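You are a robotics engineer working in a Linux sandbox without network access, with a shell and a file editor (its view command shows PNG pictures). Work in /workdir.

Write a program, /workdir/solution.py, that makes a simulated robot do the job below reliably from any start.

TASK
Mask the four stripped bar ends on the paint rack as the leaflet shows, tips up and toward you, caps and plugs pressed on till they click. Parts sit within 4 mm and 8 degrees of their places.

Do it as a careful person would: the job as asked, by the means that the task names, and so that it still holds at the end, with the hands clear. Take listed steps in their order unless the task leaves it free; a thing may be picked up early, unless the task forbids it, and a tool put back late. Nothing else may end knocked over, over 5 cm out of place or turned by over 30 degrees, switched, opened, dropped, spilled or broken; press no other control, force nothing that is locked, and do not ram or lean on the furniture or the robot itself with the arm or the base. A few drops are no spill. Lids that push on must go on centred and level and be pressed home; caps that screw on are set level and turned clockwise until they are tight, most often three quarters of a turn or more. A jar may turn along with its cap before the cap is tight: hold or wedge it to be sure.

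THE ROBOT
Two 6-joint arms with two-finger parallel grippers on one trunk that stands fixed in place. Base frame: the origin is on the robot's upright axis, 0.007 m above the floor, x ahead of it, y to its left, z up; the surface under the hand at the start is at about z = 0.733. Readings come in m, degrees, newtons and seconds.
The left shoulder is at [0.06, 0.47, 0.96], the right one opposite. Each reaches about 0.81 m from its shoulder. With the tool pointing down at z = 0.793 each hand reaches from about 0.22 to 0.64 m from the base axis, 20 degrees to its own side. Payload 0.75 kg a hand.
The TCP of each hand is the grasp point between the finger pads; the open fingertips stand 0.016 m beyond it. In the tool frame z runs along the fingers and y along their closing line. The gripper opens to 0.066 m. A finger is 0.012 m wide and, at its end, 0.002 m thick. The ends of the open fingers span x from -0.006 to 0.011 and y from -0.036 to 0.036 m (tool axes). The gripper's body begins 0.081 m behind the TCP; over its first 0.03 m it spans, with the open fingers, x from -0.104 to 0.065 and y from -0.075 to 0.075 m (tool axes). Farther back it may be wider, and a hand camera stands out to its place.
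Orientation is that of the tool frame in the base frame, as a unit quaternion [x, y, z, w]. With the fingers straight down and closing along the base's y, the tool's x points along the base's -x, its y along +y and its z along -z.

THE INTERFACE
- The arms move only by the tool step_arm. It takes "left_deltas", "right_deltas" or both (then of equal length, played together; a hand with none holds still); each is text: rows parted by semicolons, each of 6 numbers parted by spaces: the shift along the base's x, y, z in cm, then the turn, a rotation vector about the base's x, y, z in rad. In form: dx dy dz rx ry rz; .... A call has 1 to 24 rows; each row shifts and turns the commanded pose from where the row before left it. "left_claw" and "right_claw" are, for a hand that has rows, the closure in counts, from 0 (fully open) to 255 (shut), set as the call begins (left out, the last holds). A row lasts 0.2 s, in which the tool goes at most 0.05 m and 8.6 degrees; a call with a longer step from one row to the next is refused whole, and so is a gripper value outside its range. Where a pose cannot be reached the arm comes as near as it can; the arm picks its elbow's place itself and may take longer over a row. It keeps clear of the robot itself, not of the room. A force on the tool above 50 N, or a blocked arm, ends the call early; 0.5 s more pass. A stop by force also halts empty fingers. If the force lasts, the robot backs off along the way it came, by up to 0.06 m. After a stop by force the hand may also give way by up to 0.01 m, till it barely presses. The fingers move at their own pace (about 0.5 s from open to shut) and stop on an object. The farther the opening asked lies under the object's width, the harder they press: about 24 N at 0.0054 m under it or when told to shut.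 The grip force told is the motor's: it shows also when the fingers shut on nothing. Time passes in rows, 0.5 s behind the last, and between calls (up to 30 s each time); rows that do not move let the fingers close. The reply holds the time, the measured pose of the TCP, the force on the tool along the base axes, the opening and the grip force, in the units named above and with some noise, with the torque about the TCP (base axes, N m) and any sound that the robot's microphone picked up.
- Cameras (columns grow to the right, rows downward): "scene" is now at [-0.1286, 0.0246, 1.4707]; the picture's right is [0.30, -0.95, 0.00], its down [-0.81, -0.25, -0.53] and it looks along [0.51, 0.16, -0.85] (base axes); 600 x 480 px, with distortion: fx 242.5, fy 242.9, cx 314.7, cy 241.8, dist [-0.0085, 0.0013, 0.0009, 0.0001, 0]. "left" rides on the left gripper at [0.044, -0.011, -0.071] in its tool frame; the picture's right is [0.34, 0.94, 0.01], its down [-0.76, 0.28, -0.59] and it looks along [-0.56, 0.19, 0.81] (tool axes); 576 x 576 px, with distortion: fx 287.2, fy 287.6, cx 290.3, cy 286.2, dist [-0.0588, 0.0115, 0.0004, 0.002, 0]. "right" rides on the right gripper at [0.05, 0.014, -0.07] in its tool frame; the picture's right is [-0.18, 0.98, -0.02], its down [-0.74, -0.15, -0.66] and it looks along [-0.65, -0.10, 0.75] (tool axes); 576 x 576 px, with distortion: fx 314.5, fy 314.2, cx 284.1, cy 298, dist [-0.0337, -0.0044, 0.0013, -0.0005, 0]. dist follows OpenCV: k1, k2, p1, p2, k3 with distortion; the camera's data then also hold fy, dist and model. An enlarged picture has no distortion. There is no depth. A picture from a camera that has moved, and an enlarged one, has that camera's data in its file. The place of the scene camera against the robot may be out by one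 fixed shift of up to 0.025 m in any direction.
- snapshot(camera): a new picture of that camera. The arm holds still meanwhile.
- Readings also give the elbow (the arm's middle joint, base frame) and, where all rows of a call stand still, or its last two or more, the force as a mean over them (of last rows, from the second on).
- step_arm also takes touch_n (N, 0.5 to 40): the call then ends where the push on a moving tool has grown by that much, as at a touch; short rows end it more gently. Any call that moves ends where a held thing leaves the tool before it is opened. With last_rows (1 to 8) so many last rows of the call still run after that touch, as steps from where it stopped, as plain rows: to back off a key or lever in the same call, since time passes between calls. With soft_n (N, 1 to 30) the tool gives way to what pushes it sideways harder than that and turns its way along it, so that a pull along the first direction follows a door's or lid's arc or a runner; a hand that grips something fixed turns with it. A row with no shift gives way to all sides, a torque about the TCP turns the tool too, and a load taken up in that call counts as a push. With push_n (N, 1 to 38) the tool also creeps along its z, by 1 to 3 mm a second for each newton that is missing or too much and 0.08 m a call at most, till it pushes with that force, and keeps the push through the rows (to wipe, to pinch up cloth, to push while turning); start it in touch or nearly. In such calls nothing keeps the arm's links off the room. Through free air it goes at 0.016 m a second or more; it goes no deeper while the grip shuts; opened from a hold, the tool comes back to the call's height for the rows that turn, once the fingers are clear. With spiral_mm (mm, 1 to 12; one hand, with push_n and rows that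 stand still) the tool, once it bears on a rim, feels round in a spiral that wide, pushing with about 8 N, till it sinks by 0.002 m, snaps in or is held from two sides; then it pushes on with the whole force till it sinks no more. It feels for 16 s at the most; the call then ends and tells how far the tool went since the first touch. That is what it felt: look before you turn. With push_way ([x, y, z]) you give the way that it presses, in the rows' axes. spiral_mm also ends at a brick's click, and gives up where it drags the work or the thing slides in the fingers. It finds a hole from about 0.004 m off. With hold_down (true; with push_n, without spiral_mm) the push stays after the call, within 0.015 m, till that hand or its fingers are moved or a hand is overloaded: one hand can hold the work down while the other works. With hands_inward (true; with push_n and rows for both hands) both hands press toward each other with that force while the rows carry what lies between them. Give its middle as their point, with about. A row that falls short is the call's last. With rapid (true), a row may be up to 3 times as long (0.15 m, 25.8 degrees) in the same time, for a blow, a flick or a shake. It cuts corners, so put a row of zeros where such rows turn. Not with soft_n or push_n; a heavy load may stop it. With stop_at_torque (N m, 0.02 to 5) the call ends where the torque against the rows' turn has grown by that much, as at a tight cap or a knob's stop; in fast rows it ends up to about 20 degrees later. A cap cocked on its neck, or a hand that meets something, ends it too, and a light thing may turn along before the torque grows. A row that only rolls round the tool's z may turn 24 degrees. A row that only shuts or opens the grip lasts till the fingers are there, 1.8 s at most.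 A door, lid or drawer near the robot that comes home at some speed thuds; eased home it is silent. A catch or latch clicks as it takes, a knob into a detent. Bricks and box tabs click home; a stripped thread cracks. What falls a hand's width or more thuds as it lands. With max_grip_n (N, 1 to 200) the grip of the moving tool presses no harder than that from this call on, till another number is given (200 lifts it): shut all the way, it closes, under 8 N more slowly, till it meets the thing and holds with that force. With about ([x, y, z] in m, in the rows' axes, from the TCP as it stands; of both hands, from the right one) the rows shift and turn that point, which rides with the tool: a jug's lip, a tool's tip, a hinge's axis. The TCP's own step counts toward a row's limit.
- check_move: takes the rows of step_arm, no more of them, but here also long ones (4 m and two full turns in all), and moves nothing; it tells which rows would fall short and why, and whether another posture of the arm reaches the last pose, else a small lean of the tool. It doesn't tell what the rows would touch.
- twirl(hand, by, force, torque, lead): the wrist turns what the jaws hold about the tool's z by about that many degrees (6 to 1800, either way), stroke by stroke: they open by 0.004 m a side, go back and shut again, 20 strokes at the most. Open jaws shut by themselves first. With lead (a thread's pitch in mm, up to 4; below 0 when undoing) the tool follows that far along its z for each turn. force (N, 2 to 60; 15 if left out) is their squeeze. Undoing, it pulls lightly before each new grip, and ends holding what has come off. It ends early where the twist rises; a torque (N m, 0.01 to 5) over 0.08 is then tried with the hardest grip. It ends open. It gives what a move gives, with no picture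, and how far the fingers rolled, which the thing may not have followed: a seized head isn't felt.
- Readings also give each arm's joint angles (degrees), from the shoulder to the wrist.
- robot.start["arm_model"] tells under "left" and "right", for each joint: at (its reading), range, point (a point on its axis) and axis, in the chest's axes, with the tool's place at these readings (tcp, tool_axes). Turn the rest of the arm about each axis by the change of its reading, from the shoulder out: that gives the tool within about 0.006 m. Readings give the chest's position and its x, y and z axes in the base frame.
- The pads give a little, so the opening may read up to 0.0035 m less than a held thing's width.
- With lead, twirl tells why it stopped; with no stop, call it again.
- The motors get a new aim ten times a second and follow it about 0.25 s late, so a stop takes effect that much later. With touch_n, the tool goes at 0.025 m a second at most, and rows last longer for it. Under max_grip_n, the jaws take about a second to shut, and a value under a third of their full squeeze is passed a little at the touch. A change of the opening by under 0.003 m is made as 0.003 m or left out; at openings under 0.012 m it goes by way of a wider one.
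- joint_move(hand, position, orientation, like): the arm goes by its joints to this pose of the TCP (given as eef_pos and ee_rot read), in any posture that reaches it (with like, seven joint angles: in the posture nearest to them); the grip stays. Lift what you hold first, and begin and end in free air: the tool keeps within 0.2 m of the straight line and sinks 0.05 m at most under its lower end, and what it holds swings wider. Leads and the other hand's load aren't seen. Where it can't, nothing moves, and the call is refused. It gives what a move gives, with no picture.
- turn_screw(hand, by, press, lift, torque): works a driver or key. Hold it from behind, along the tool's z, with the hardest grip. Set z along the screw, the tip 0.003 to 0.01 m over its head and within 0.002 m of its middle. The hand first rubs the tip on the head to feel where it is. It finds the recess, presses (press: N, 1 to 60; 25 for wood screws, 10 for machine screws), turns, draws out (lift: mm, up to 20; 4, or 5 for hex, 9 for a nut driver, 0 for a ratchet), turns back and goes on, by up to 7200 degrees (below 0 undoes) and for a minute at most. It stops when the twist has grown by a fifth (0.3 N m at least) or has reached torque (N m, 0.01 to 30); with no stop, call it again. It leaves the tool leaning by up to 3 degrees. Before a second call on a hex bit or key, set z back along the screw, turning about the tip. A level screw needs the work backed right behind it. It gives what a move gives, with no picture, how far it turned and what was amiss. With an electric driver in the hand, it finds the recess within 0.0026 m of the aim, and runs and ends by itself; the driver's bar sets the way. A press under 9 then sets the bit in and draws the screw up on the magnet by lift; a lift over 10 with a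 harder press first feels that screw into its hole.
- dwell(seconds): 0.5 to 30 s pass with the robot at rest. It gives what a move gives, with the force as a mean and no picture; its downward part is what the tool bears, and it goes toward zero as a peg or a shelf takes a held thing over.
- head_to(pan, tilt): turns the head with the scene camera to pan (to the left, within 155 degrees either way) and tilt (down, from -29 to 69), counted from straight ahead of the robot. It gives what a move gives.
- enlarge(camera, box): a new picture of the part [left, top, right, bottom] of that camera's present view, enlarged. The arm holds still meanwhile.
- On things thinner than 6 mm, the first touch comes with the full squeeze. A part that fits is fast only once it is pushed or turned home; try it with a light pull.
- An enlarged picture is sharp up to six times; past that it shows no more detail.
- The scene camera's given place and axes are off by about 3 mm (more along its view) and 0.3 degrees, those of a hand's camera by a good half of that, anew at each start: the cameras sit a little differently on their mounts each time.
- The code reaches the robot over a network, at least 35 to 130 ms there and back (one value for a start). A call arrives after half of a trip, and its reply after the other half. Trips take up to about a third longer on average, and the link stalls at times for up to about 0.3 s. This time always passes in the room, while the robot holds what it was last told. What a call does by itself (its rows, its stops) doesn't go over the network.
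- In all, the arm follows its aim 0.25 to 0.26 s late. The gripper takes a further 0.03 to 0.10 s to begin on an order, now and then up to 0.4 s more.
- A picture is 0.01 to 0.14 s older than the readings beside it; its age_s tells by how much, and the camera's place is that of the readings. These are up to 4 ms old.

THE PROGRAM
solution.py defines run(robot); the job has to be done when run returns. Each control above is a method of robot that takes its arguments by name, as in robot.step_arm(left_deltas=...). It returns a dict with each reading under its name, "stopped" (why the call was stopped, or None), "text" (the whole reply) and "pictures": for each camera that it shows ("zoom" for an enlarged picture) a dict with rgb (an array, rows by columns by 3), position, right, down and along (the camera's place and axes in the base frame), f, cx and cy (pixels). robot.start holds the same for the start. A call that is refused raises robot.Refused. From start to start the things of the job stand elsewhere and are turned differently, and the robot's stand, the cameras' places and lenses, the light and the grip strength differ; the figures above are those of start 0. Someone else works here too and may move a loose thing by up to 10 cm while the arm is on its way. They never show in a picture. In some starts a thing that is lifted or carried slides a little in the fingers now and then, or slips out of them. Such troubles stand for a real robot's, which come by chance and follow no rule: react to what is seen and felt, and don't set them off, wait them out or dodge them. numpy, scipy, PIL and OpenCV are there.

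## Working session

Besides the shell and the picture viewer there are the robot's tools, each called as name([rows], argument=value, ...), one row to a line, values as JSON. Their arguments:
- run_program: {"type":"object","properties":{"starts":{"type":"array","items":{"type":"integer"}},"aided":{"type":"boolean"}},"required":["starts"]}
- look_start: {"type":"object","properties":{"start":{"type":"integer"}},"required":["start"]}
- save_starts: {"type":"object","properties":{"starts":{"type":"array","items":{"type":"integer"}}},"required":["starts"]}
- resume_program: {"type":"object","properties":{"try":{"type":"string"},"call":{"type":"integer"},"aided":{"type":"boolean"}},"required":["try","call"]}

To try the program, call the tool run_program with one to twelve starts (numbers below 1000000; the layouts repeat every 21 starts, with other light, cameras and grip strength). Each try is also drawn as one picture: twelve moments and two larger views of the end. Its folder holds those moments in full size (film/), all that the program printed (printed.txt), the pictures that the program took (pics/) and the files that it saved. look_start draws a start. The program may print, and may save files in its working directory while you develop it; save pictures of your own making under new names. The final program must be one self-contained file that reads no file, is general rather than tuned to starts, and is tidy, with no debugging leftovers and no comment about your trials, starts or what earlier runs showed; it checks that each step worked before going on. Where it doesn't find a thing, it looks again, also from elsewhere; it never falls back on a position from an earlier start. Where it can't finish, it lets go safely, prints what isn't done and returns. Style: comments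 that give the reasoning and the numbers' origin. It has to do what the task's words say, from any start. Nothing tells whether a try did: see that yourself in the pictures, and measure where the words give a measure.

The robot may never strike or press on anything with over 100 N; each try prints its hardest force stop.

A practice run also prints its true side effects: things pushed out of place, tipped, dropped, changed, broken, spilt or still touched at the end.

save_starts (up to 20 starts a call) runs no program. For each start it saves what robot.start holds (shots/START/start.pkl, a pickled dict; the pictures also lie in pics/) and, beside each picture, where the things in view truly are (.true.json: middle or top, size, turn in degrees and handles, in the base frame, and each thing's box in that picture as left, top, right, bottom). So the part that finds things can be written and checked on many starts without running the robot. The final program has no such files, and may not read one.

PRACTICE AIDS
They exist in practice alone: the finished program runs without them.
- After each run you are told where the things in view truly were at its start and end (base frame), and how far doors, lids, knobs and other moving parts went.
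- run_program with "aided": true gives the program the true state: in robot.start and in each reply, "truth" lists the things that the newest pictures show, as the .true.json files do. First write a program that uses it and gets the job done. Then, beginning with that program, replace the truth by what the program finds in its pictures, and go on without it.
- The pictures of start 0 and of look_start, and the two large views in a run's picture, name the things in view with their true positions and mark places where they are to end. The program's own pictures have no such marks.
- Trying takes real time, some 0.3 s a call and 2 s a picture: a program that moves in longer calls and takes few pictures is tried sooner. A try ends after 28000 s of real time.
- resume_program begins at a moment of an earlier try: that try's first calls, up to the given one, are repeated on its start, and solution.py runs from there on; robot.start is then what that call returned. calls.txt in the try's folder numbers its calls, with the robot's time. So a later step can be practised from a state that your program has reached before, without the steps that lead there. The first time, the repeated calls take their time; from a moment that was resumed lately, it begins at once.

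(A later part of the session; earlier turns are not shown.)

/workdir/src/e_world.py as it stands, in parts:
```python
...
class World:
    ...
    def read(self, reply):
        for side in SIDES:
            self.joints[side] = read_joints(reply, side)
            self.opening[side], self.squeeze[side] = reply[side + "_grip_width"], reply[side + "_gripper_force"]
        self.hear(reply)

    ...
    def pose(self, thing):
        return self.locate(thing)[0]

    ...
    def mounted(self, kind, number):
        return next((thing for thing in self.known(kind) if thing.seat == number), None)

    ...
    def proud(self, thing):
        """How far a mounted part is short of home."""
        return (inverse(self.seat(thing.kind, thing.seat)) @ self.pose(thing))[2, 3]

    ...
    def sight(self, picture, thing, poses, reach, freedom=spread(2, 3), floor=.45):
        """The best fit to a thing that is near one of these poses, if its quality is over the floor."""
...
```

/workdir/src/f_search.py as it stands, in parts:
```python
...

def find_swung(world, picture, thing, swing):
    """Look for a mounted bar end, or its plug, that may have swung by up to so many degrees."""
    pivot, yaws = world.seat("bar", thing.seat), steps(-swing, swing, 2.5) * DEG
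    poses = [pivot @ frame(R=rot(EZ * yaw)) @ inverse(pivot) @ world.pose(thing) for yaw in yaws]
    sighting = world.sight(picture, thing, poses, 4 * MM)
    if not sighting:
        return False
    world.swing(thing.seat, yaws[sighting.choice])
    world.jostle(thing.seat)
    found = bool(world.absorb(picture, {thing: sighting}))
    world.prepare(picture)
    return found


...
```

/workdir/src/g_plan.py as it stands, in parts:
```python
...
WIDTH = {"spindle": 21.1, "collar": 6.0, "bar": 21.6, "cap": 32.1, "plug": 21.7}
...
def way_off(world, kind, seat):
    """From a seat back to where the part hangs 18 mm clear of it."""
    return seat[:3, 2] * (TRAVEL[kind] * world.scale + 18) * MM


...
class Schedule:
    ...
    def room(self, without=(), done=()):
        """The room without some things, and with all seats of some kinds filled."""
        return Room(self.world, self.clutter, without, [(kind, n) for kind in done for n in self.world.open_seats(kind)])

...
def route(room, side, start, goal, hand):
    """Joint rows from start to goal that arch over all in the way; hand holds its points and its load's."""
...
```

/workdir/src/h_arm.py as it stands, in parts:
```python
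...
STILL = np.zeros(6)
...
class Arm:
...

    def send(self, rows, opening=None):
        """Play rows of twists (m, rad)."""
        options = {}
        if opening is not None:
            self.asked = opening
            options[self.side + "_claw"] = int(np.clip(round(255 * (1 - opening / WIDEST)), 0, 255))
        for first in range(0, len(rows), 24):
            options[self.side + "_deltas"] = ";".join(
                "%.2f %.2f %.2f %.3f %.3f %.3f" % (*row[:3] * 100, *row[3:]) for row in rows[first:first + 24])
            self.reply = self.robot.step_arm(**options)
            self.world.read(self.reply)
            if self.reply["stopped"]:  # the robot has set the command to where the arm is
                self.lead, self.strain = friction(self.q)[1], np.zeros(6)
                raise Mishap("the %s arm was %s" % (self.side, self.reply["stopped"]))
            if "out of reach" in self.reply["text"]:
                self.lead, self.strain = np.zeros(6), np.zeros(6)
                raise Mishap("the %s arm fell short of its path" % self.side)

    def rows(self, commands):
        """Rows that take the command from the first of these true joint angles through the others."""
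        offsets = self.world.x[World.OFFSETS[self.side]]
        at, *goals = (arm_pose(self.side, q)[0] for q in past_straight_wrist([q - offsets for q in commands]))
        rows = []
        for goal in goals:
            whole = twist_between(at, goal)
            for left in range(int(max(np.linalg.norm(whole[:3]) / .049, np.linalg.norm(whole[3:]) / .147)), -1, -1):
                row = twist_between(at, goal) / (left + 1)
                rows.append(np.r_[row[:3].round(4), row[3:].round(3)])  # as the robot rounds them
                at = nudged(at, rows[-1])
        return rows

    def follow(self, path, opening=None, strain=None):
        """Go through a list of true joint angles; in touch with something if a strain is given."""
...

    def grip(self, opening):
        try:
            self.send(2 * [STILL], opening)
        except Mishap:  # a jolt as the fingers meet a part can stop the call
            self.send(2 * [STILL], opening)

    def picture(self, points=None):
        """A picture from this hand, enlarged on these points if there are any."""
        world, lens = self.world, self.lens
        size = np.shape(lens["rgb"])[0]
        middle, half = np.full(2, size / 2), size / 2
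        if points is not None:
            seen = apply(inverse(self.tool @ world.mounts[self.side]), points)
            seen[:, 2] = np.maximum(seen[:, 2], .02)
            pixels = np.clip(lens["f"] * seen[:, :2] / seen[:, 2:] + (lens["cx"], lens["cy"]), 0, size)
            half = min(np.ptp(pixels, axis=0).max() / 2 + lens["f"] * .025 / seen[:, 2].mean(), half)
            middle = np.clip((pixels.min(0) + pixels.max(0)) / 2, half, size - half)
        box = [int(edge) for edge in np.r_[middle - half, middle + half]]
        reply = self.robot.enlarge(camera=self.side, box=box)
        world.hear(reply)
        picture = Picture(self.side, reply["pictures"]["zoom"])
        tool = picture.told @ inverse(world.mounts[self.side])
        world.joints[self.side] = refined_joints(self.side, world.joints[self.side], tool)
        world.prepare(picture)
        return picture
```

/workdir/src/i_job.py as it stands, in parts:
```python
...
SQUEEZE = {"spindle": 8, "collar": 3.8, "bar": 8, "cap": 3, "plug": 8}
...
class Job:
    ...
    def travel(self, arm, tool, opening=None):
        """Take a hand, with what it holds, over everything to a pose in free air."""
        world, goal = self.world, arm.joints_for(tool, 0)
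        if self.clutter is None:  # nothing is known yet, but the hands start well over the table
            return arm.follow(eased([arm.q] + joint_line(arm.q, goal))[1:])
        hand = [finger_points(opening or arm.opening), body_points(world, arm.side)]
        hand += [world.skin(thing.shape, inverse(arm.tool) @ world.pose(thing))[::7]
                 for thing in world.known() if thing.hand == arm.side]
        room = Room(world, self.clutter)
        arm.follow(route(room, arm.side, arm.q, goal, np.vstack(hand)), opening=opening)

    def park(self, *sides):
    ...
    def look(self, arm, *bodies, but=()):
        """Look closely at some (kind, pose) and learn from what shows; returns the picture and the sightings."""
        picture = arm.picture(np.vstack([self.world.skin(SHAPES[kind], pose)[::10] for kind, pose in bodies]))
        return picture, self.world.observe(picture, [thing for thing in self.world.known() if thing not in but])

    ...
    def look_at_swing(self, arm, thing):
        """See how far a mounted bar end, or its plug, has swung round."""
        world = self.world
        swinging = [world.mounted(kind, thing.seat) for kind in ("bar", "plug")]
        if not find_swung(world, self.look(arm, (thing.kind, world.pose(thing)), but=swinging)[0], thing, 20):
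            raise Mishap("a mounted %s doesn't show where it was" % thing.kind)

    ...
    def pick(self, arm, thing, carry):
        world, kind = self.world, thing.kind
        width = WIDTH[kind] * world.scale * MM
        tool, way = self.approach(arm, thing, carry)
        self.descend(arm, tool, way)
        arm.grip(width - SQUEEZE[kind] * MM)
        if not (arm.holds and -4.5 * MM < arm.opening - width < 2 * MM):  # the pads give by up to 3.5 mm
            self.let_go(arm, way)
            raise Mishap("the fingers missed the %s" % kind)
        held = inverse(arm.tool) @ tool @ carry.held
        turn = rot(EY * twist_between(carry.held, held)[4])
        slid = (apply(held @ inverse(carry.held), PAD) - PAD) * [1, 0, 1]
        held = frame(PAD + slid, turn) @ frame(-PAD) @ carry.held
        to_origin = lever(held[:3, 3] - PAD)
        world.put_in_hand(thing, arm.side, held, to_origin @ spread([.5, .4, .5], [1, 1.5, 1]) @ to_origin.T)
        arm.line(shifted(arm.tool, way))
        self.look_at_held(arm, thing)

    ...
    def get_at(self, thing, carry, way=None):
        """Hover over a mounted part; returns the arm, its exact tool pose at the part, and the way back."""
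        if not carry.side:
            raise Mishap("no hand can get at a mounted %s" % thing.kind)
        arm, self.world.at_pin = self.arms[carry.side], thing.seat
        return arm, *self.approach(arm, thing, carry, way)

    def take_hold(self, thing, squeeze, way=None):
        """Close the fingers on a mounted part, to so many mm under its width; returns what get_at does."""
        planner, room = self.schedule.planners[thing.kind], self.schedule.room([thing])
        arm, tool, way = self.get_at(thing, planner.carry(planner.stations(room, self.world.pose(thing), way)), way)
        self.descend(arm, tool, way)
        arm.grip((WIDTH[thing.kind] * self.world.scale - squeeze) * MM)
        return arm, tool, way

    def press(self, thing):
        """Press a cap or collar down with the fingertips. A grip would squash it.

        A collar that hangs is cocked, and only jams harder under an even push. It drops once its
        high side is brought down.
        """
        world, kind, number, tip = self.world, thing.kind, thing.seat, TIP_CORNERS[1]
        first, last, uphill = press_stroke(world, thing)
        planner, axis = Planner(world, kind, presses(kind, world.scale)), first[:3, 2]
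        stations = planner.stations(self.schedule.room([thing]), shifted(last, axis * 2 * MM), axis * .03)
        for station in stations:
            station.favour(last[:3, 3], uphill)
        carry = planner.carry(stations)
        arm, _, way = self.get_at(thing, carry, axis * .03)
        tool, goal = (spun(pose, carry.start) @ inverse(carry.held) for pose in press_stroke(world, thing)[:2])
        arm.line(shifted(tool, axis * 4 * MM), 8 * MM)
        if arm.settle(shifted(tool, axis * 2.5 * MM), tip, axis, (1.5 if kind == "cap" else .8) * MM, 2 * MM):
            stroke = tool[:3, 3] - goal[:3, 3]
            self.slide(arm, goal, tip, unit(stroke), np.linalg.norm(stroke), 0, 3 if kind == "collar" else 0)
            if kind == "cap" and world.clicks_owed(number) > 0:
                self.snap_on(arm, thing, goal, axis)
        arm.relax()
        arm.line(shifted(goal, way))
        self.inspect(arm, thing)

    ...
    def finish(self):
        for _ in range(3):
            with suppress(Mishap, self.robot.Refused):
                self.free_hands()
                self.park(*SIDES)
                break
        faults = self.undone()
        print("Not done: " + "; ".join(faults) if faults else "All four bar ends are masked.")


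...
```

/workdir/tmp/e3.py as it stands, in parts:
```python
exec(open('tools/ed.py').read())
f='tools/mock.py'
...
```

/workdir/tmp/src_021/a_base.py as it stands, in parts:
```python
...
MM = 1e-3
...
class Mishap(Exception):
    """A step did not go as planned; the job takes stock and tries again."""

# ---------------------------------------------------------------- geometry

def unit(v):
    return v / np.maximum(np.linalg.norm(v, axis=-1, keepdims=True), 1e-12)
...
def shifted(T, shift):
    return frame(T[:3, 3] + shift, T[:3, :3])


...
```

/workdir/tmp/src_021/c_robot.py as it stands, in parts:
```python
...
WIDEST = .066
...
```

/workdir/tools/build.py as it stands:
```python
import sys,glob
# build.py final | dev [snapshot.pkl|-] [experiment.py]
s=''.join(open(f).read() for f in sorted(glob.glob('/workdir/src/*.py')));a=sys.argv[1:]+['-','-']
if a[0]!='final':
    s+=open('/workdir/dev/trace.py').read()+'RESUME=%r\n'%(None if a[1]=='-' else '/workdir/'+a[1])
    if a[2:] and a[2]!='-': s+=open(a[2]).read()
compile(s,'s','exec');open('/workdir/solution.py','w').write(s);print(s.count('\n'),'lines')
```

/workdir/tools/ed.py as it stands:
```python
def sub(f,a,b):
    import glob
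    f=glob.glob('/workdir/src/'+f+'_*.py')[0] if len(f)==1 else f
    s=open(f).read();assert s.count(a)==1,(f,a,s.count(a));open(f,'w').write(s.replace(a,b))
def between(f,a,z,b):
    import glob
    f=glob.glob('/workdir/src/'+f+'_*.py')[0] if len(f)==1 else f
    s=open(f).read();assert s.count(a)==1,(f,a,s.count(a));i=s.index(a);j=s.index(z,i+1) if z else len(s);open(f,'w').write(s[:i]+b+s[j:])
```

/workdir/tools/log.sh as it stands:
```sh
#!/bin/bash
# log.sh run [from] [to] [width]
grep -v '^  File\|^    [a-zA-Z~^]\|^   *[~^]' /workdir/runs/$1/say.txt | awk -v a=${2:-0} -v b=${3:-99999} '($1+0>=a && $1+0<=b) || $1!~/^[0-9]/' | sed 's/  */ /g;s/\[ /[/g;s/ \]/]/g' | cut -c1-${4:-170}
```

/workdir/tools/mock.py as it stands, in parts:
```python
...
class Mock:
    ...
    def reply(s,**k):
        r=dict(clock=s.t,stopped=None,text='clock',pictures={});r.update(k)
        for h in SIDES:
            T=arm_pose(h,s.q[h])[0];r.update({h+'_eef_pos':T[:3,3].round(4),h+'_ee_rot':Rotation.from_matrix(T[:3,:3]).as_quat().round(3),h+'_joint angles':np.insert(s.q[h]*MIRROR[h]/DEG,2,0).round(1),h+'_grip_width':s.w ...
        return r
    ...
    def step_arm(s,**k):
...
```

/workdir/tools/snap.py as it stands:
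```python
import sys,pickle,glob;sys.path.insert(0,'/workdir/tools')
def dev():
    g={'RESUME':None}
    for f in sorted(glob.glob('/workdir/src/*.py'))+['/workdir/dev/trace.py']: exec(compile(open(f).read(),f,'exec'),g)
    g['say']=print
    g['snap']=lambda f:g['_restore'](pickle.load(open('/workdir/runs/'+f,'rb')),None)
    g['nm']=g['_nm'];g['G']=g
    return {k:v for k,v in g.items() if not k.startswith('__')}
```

```bash
cd /workdir && export OMP_NUM_THREADS=1; cat > tmp/e4.py <<'EOF'
exec(open('tools/ed.py').read())
sub('a','''

# ---------------------------------------------------------------- geometry''','''

class FellShort(Mishap):
    """The robot found no joint angles for a row, and ended the call there."""


# ---------------------------------------------------------------- geometry''')
between('h','''    def send(self''','''    def rows(self''','''    def send(self, rows, opening=None, **options):
        """Play rows of twists (m, rad)."""
        if opening is not None:
            self.asked = opening
            options[self.side + "_claw"] = int(np.clip(round(255 * (1 - opening / WIDEST)), 0, 255))
        for first in range(0, len(rows), 24):
            options[self.side + "_deltas"] = ";".join(
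                "%.2f %.2f %.2f %.3f %.3f %.3f" % (*row[:3] * 100, *row[3:]) for row in rows[first:first + 24])
            self.reply = self.robot.step_arm(**options)
            self.world.read(self.reply)
            stopped = self.reply["stopped"]
            if stopped or "out of reach" in self.reply["text"]:
                self.lead, self.strain = STILL, STILL  # the robot has set the command to where the arm is
                raise (Mishap if stopped else FellShort)("the %s arm was %s" % (self.side, stopped or "out of reach"))

''')
between('h','''    def grip(self''','''    def picture(self''','''    def grip(self, opening, gently=False):
        """Under a force limit the fingers close more slowly, and so don't bounce off what they are to hold lightly."""
        limit = 14 if gently else 200
        try:
            self.send(2 * [STILL], opening, max_grip_n=limit)
        except Mishap:  # a jolt as the fingers meet a part can stop the call
            self.send(2 * [STILL], opening, max_grip_n=limit)

''')
sub('i','''        arm.follow(route(room, arm.side, arm.q, goal, np.vstack(hand)), opening=opening)
''','''        for _ in range(3):
            with suppress(FellShort):  # this can happen where the wrist is straight; from there it goes on well
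                return arm.follow(route(room, arm.side, arm.q, goal, np.vstack(hand)), opening=opening)
        raise Mishap("the %s arm doesn't get there" % arm.side)
''')
sub('i','arm.grip(width - SQUEEZE[kind] * MM)','arm.grip(width - SQUEEZE[kind] * MM, gently=kind == "cap")')
sub('i','arm.grip((WIDTH[thing.kind] * self.world.scale - squeeze) * MM)','arm.grip((WIDTH[thing.kind] * self.world.scale - squeeze) * MM, gently=thing.kind == "bar")')
between('i','''        swinging = [world.mounted''','''            raise Mishap("a mounted %s''','''        bar, plug = (world.mounted(kind, thing.seat) for kind in ("bar", "plug"))
        picture, _ = self.look(arm, (thing.kind, world.pose(thing)), but=[bar, plug])
        # From above, the bare tube mirrors the table, and its edges are faint.
        if not (plug and find_swung(world, picture, plug, 20) or find_swung(world, picture, bar, 20, floor=.3)):
''')
sub('f','def find_swung(world, picture, thing, swing):','def find_swung(world, picture, thing, swing, floor=.45):')
sub('f','sighting = world.sight(picture, thing, poses, 4 * MM)','sighting = world.sight(picture, thing, poses, 4 * MM, floor=floor)')
EOF
python tmp/e4.py; python tools/build.py dev; for r in 207 208 210 211 212 213 214 222; do awk '/press collar/{f=1;printf "\n%s ", FILENAME} f&&/ slide | inspect |settle/{$2="";sub(/q \[.*/,"");sub(/owed.*/,"");printf "%s |",$0} /inspect/{f=0}' runs/025_start$r/say.txt; done | sed 's/runs.025_start//;s/.say.txt//;s/  */ /g' | cut -c1-220; tools/log.sh 025_start210 199 245 150 | grep -v "see "
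```

```text
2636 lines

207 196 settle 1 [ 0.6 0.1 -0.1] [0.1 0.1 0.2] |200 slide 6.3/0.5 5.1/1.3 2.1/1.4 -0.9/0.2 |202 inspect collar2 proud 0.9 home True |
207 282 settle 2 [-0.3 0.5 -1.7] [-0.1 -0. -0. ] |286 slide 7.6/2.1 5.6/2.5* 3.9/3.6* -0.0/3.8* |289 inspect collar3 proud 35.9 home False |
207 292 settle 0 [0.2 0.1 0.3] [ 0.2 0.2 -0. ] |295 slide 4.5/0.1 3.6/2.2 -1.2/2.9* |298 inspect collar3 proud 34.1 home False |
207 302 settle 1 [ 0.4 -0.4 0. ] [-0.2 0.1 0.1] |307 slide 5.0/0.7 3.2/0.7 1.3/0.6 1.2/0.6 0.0/1.8* |310 inspect collar3 proud 0.8 home True |
208 256 settle 3 [-0.4 -0.7 0.6] [-0.2 0.2 -0.2] |262 slide 5.3/0.9 3.0/0.4 2.4/0.4 2.2/1.2* 2.2/1.1* 2.2/1.3* |265 inspect collar0 proud 0.8 home True |
210 176 settle 4 [-0.4 0.3 -0.6] [0.3 0.1 0.2] |178 slide 2.4/1.9 -1.4/2.5 |180 inspect collar3 proud 1.0 home True |
210 204 settle 1 [ 0.5 0.1 -1.4] [-0.1 0.1 0.5] |206 slide 2.0/1.7 0.8/1.3 |208 inspect collar1 proud 1.4 home True |
210 251 settle 2 [-0.6 -0.2 -0.7] [ 0.1 0.2 -0.1] |253 slide 4.2/1.0 0.2/1.8 |255 inspect collar0 proud 36.1 home False |
210 263 settle 5 [-0.1 -0.2 -1.6] [ 0.1 -0.3 -0.1] |265 slide 4.6/0.7 0.2/0.3 |267 inspect collar0 proud 1.0 home True |
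211 214 settle 2 [ 0.6 0.2 -0.1] [0.2 0. 0.1] |217 slide 2.8/2.8 2.2/2.5 -0.7/0.7* |220 inspect collar3 proud 1.4 home True |
212 253 settle 1 [-0.5 -0.1 -1.3] [-0.1 0.4 0.3] |257 slide 6.0/0.4 2.5/0.8 1.1/1.8 0.2/1.7 |259 inspect collar2 proud 0.8 home True |
213 217 settle 2 [ 0.7 -0.3 0. ] [-0.3 -0.3 -0.1] |220 slide 5.8/1.2 4.2/1.7 -0.3/1.4 |222 inspect collar2 proud 1.4 home True |
214 225 settle 3 [ 0.3 0. -0.1] [-0.3 0.1 -0. ] |229 slide 7.0/1.0 6.3/1.3 5.6/2.3* -4.9/9.2* |232 inspect collar2 proud 0.6 home True |
214 260 settle 4 [-0.3 -0.1 1. ] [-0.3 -0.2 -0.3] |264 slide 5.9/0.7 4.0/1.5 2.2/1.5 0.5/2.0 |267 inspect collar3 proud 0.4 home True |
 199 306.0 line [0.527 0.2678 0.8644] [2. -0.7 1.8] [-0.1 -0.5 0.3] F [0.1 0.2 -8.4] w 16.6/0.2
 200 306.0 sight collar1 q 0.91 #4/84 [0.2 0.2 1.4] [0.5 -0.1 -102.6]
 200 306.0 inspect collar1 proud 4.1 home False owed 0 skew []
 200 306.0 press collar1
 200 306.0 !! TIGHT 2.6 clutter 0
 201 310.2 travel left [0.543 0.279 0.844] [-0.3 2.1 -1.] [0.3 0.2 -0.8] q [-25. 32. 87. 12. 48. -39.] cpu 0.0
 203 312.6 line [0.5422 0.2791 0.8171] [-0.1 0.1 1.1] [-0. 0.2 0.1] F [2.5 -1.6 6.] w 27.6/0.0
 204 313.8 settle 1 [0.5 0.1 -1.4] [-0.1 0.1 0.5] q [-25. 35. 88. 13. 44. -42.]
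 206 316.4 slide 2.0/1.7 0.8/1.3
 207 318.5 line [0.5425 0.2795 0.8401] [-0.1 -0.3 -0.1] [-0.2 -0.2 0.] F [-0.2 1.1 -8.3] w 27.6/0.0
 208 318.5 sight collar1 q 0.79 #2/84 [-0.3 -0.3 -1.2] [-0.3 0.4 0.]
 208 318.5 inspect collar1 proud 1.4 home True owed 0 skew []
 208 318.5 PLAN (collar0,carry(left 1.2 pitch 24 from [0.31 -0.1 0.735] to [0.556 0.154 0.827]),1) cpu 0.5
 208 318.5 pick left collar0 carry(left 1.2 pitch 24 from [0.31 -0.1 0.735] to [0.556 0.154 0.827])
 208 318.5 !! TIGHT 0.4 clutter 0
 209 321.0 !! stopped in row 5 (left hand): the held thing left the tool; the commanded pose is now the measured one ['stopped in row 5 (left hand): t
 209 321.0 MISHAP the left arm was stopped in row 5 (left hand): the held thing left the tool; the commanded pose is now the measured one
 209 321.0 free_hands
 209 321.0 take_stock
 209 321.0 overview
 210 325.7 travel left [0.3 0.45 1.045] [3.5 -4.3 12.3] [-0.9 -2. 1.1] q [-5. -23. 113. -1. 88. -6.] cpu 0.0
 216 325.7 search_by_hand ..
 216 325.7 PLAN (collar0,carry(left 1.6 pitch -24 from [0.31 -0.1 0.735] to [0.556 0.154 0.827]),1) cpu 0.5
 216 325.7 pick left collar0 carry(left 1.6 pitch -24 from [0.31 -0.1 0.735] to [0.556 0.154 0.827])
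 218 333.4 travel left [0.3 -0.088 0.799] [-1.2 -0.9 -1.6] [-0.3 -0.1 -0.2] q [-61. 54. 58. -23. 56. -115.] cpu 0.0
 220 336.2 line [0.3002 -0.0882 0.7552] [2.3 -0.7 0.5] [-0.2 -0.3 0.2] F [-5. 8.5 4.6] w 16.4/0.0
 227 344.6 settle 7 [0. 0.9 -0.7] [0.2 0. -0.1] q [-61. 58. 58. -24. 52. -113.]
 228 346.8 grip 2.5 F [0. -0.4 3.5] w 4.8/10.7
 229 349.2 line [0.3014 -0.0887 0.7991] [-1. 0.2 -2.3] [0.3 0.1 -0.4] F [-1.7 1.5 -8.9] w 4.6/10.5
 230 349.2 sight collar0 q 0.87 #24/45 [-0.5 0.1 -1.2] [0.3 3.5 -0.]
 230 349.2 held collar0 [-2. -13.5 20.7] [-0.4 -0.9 -0.2] w 4.6
 230 349.2 mount left collar0 carry(left 1.6 pitch -24 from [0.31 -0.1 0.735] to [0.556 0.154 0.827]) 1
 231 352.9 travel left [0.543 0.163 0.908] [1.4 -1. 2.8] [-0.3 -0. 0.2] q [-24. 43. 56. -25. 75. -99.] cpu 0.0
 232 352.9 sight collar0 q 0.84 #25/45 [-0.6 -0. -0.4] [-0.2 4.5 -0.1]
 232 352.9 held collar0 [-2.3 -13.5 20.6] [-0.3 -1.4 -0.3] w 4.6
 233 356.6 line [0.5434 0.1626 0.8551] [-1.7 0.1 0.6] [0.1 -0. 0.1] F [4. -1.4 4.5] w 4.6/11.3
 233 356.6 settle 0 [-1.7 0.1 0.6] [0.1 -0. 0.1] q [-24. 46. 62. -27. 67. -95.]
 234 356.6 sight collar0 q 0.83 #24/45 [-0.6 0.1 -0.] [0.6 4.6 -0.1]
 234 356.6 held collar0 [-2.3 -13.5 20.8] [-0.2 -1.5 -0.4] w 4.6
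 239 363.0 settle 5 [-0.8 -0.4 -1.3] [-0.1 -0.1 -0.1] q [-24. 46. 62. -27. 66. -95.]
 240 364.2 slide 41.4/0.7
 241 364.2 sight collar0 q 0.81 #24/45 [-0.7 -0.1 0.3] [-0.4 5. -0.]
 241 364.2 held collar0 [-2.3 -13.7 20.7] [0.2 -2. -0.1] w 4.8
 243 367.0 settle 2 [-0.6 0.1 0.8] [0. 0.1 0.5] q [-24. 48. 60. -28. 68. -95.]
 244 368.0 grip 16.3 F [-19.1 8.2 0.7] w 16.6/0.1
 245 370.0 line [0.544 0.1636 0.8667] [0.3 -0. -1.] [-0. 0.1 0.1] F [-2.2 0. -7.5] w 16.6/0.1
```

```bash
cd /workdir && export OMP_NUM_THREADS=1; cat > tmp/e5.py <<'EOF'
exec(open('tools/ed.py').read())
sub('i','''        stations = planner.stations(self.schedule.room([thing]), shifted(last, axis * 2 * MM), axis * .03)
''','''        way = way_off(world, kind, first) - axis * (world.proud(thing) - 5 * MM)
        stations = planner.stations(self.schedule.room([thing]), shifted(last, axis * 2 * MM), way)
''')
sub('i','''        arm, _, way = self.get_at(thing, carry, axis * .03)
''','''        arm = self.get_at(thing, carry, way)[0]
''')
EOF
python tmp/e5.py; python tools/build.py dev; (timeout 550 python tools/mock.py 10 3=drop90,0,40,.4,-.1 7=slip 11=drop90,0,100,.38,.0 15=drop180,0,0,.4,-.05 21=drop90,0,200,.4,0 | tail -22 | cut -c1-400); grep "PLAN\|MISHAP\|TIGHT\|put_away" runs/mock10/say.txt | sed 's/  */ /g' | cut -c1-130 | head -60
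```

```text
2637 lines
Setback: the left arm was the held thing left
Setback: the left arm was the held thing left
Setback: the right arm was the held thing left
Setback: there is no way to carry a bar to its place
Setback: the right arm was the held thing left
All four bar ends are masked.
mock 10 calls 711 129s mounted 20 snapped 8 skew [0.4, 0.1, 0.2, 0.8] hits [('bar1', 263), ('bar3', 408), ('cap0', 448), ('cap1', 480), ('cap3', 573), ('holder3', 587), ('holder3', 610), ('holder3', 633), ('holder3', 654), ('collar3', 699), ('plug3', 699), ('spindle1', 699)]
 32 63.6 PLAN (spindle3,carry(right 1.9 pitch 40 from [ 0.453 -0.325 0.748] to [ 0.617 -0.057 0.764]),1) cpu 0.6
 54 92.8 PLAN (spindle2,carry(right 1.5 pitch 32 from [ 0.402 -0.183 0.748] to [ 0.619 -0.116 0.764]),0) cpu 0.5
 75 120.1 PLAN (spindle1,carry(left 1.8 pitch 40 from [0.402 0.249 0.747] to [0.615 0.062 0.764]),3) cpu 0.4
 84 137.8 MISHAP the left arm was the held thing left
 91 142.7 PLAN (spindle0,carry(left 1.9 pitch -40 from [0.412 0.151 0.748] to [0.615 0.062 0.764]),3) cpu 0.9
 111 169.9 PLAN (spindle1,carry(right 2.3 pitch 72 from [ 0.4 -0.1 0.762] to [0.616 0.003 0.764]),2) cpu 0.8
 145 218.1 PLAN (collar2,carry(right 1.3 pitch 32 from [ 0.565 -0.064 0.747] to [ 0.618 -0.116 0.833]),0) cpu 1.1
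 163 241.9 PLAN (collar0,carry(left 1.7 pitch 40 from [ 0.404 -0.042 0.747] to [0.615 0.062 0.832]),3) cpu 0.8
 182 271.8 PLAN (collar3,carry(right 1.7 pitch 40 from [0.443 0.037 0.747] to [ 0.617 -0.057 0.832]),1) cpu 0.4
 203 304.1 PLAN (collar1,carry(left 2.3 pitch 48 from [0.529 0.076 0.747] to [0.616 0.003 0.832]),2) cpu 0.2
 230 341.2 PLAN (cap3,carry(right 3.8 pitch 24 from [ 0.487 -0.046 0.747] to [0.35 0.1 0.747]),None) cpu 1.8
 243 361.8 PLAN (bar2,carry(left 4.4 pitch 8 from [0.491 0.141 0.747] to [0.42 0.25 0.747]),None) cpu 2.5
 252 379.9 MISHAP the left arm was the held thing left
 259 384.8 PLAN (bar2,carry(left 6.7 pitch 20 from [0.38 0. 0.762] to [0.43 0.15 0.756]),None) cpu 3.5
 272 408.2 PLAN (bar2,carry(left 3.9 pitch -40 from [0.43 0.15 0.747] to [0.616 0.003 0.801]),2) cpu 0.7
 300 447.8 PLAN (bar3,carry(right 2.1 pitch -32 from [ 0.598 -0.2 0.748] to [ 0.617 -0.057 0.801]),1) cpu 0.4
 326 489.6 PLAN (bar0,carry(right 1.3 pitch 16 from [ 0.599 -0.296 0.748] to [ 0.618 -0.116 0.801]),0) cpu 0.2
 334 504.4 MISHAP the right arm was the held thing left
 341 508.5 PLAN (bar1,carry(left 1.8 pitch -32 from [ 0.34 -0.088 0.747] to [0.614 0.063 0.8 ]),3) cpu 0.2
 363 541.3 MISHAP there is no way to carry a bar to its place
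 371 550.5 PLAN (bar0,carry(right 8.0 pitch 160 from [ 0.395 -0.05 0.776] to [ 0.489 -0.312 0.763]),None) cpu 2.1
 385 576.4 PLAN (bar0,carry(right 1.7 pitch -0 from [ 0.489 -0.311 0.763] to [ 0.618 -0.116 0.8 ]),0) cpu 0.2
 418 618.7 PLAN (cap2,carry(right 2.4 pitch 48 from [ 0.346 -0.177 0.747] to [0.616 0.003 0.825]),2) cpu 1.3
 418 618.7 !! TIGHT 25.0 clutter 1
 450 666.9 PLAN (cap3,carry(right 1.4 pitch 32 from [0.35 0.1 0.747] to [ 0.619 -0.116 0.825]),0) cpu 0.7
 482 709.1 PLAN (cap0,carry(right 1.8 pitch 40 from [ 0.348 -0.28 0.747] to [ 0.617 -0.057 0.825]),1) cpu 0.6
 491 724.4 MISHAP the right arm was the held thing left
 498 729.5 PLAN (cap1,carry(left 1.9 pitch 40 from [0.505 0.266 0.747] to [0.614 0.063 0.825]),3) cpu 0.8
 498 729.5 !! TIGHT 25.0 clutter 3
 528 766.5 PLAN (cap0,carry(left 4.2 pitch -40 from [0.401 0. 0.762] to [0.38 0.07 0.747]),None) cpu 1.9
 541 791.5 PLAN (cap0,carry(right 2.1 pitch -40 from [0.38 0.07 0.747] to [ 0.617 -0.056 0.825]),1) cpu 0.1
 582 850.8 PLAN (plug3,carry(left 1.2 pitch 8 from [0.507 0.21 0.752] to [0.512 0.059 0.83 ]),3) cpu 0.2
 604 881.9 PLAN (plug0,carry(left 1.2 pitch 8 from [0.551 0.217 0.752] to [0.513 0.001 0.83 ]),2) cpu 0.2
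 627 917.3 PLAN (plug1,carry(left 2.1 pitch 32 from [0.638 0.23 0.752] to [ 0.515 -0.06 0.83 ]),1) cpu 0.1
 649 948.6 PLAN (plug2,carry(left 2.4 pitch 16 from [0.595 0.223 0.752] to [ 0.38 -0.04 0.747]),None) cpu 1.2
 662 971.6 PLAN (plug2,carry(right 1.2 pitch 8 from [ 0.38 -0.04 0.747] to [ 0.516 -0.115 0.83 ]),0) cpu 0.1
```

```bash
cd /workdir && ls && wc -l src/*.py && cat tools/build.py && ls runs | tail -20
```

```text
data
dev
pics
runs
shots
solution.py
src
start0
tmp
tools
   118 src/a_base.py
   159 src/b_shape.py
    81 src/c_robot.py
   177 src/d_picture.py
   378 src/e_world.py
   295 src/f_search.py
   487 src/g_plan.py
   233 src/h_arm.py
   590 src/i_job.py
  2518 total
import sys,glob
# build.py final | dev [snapshot.pkl|-] [experiment.py]
s=''.join(open(f).read() for f in sorted(glob.glob('/workdir/src/*.py')));a=sys.argv[1:]+['-','-']
if a[0]!='final':
    s+=open('/workdir/dev/trace.py').read()+'RESUME=%r\n'%(None if a[1]=='-' else '/workdir/'+a[1])
    if a[2:] and a[2]!='-': s+=open(a[2]).read()
compile(s,'s','exec');open('/workdir/solution.py','w').write(s);print(s.count('\n'),'lines')
021_start17
021_start9
022_start14
023_start14
024_start14
025_start207
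025_start208
025_start210
025_start211
025_start212
025_start213
025_start214
025_start222
026_start214
mock0
mock10
mock12
mock3
mock7
mock9
```

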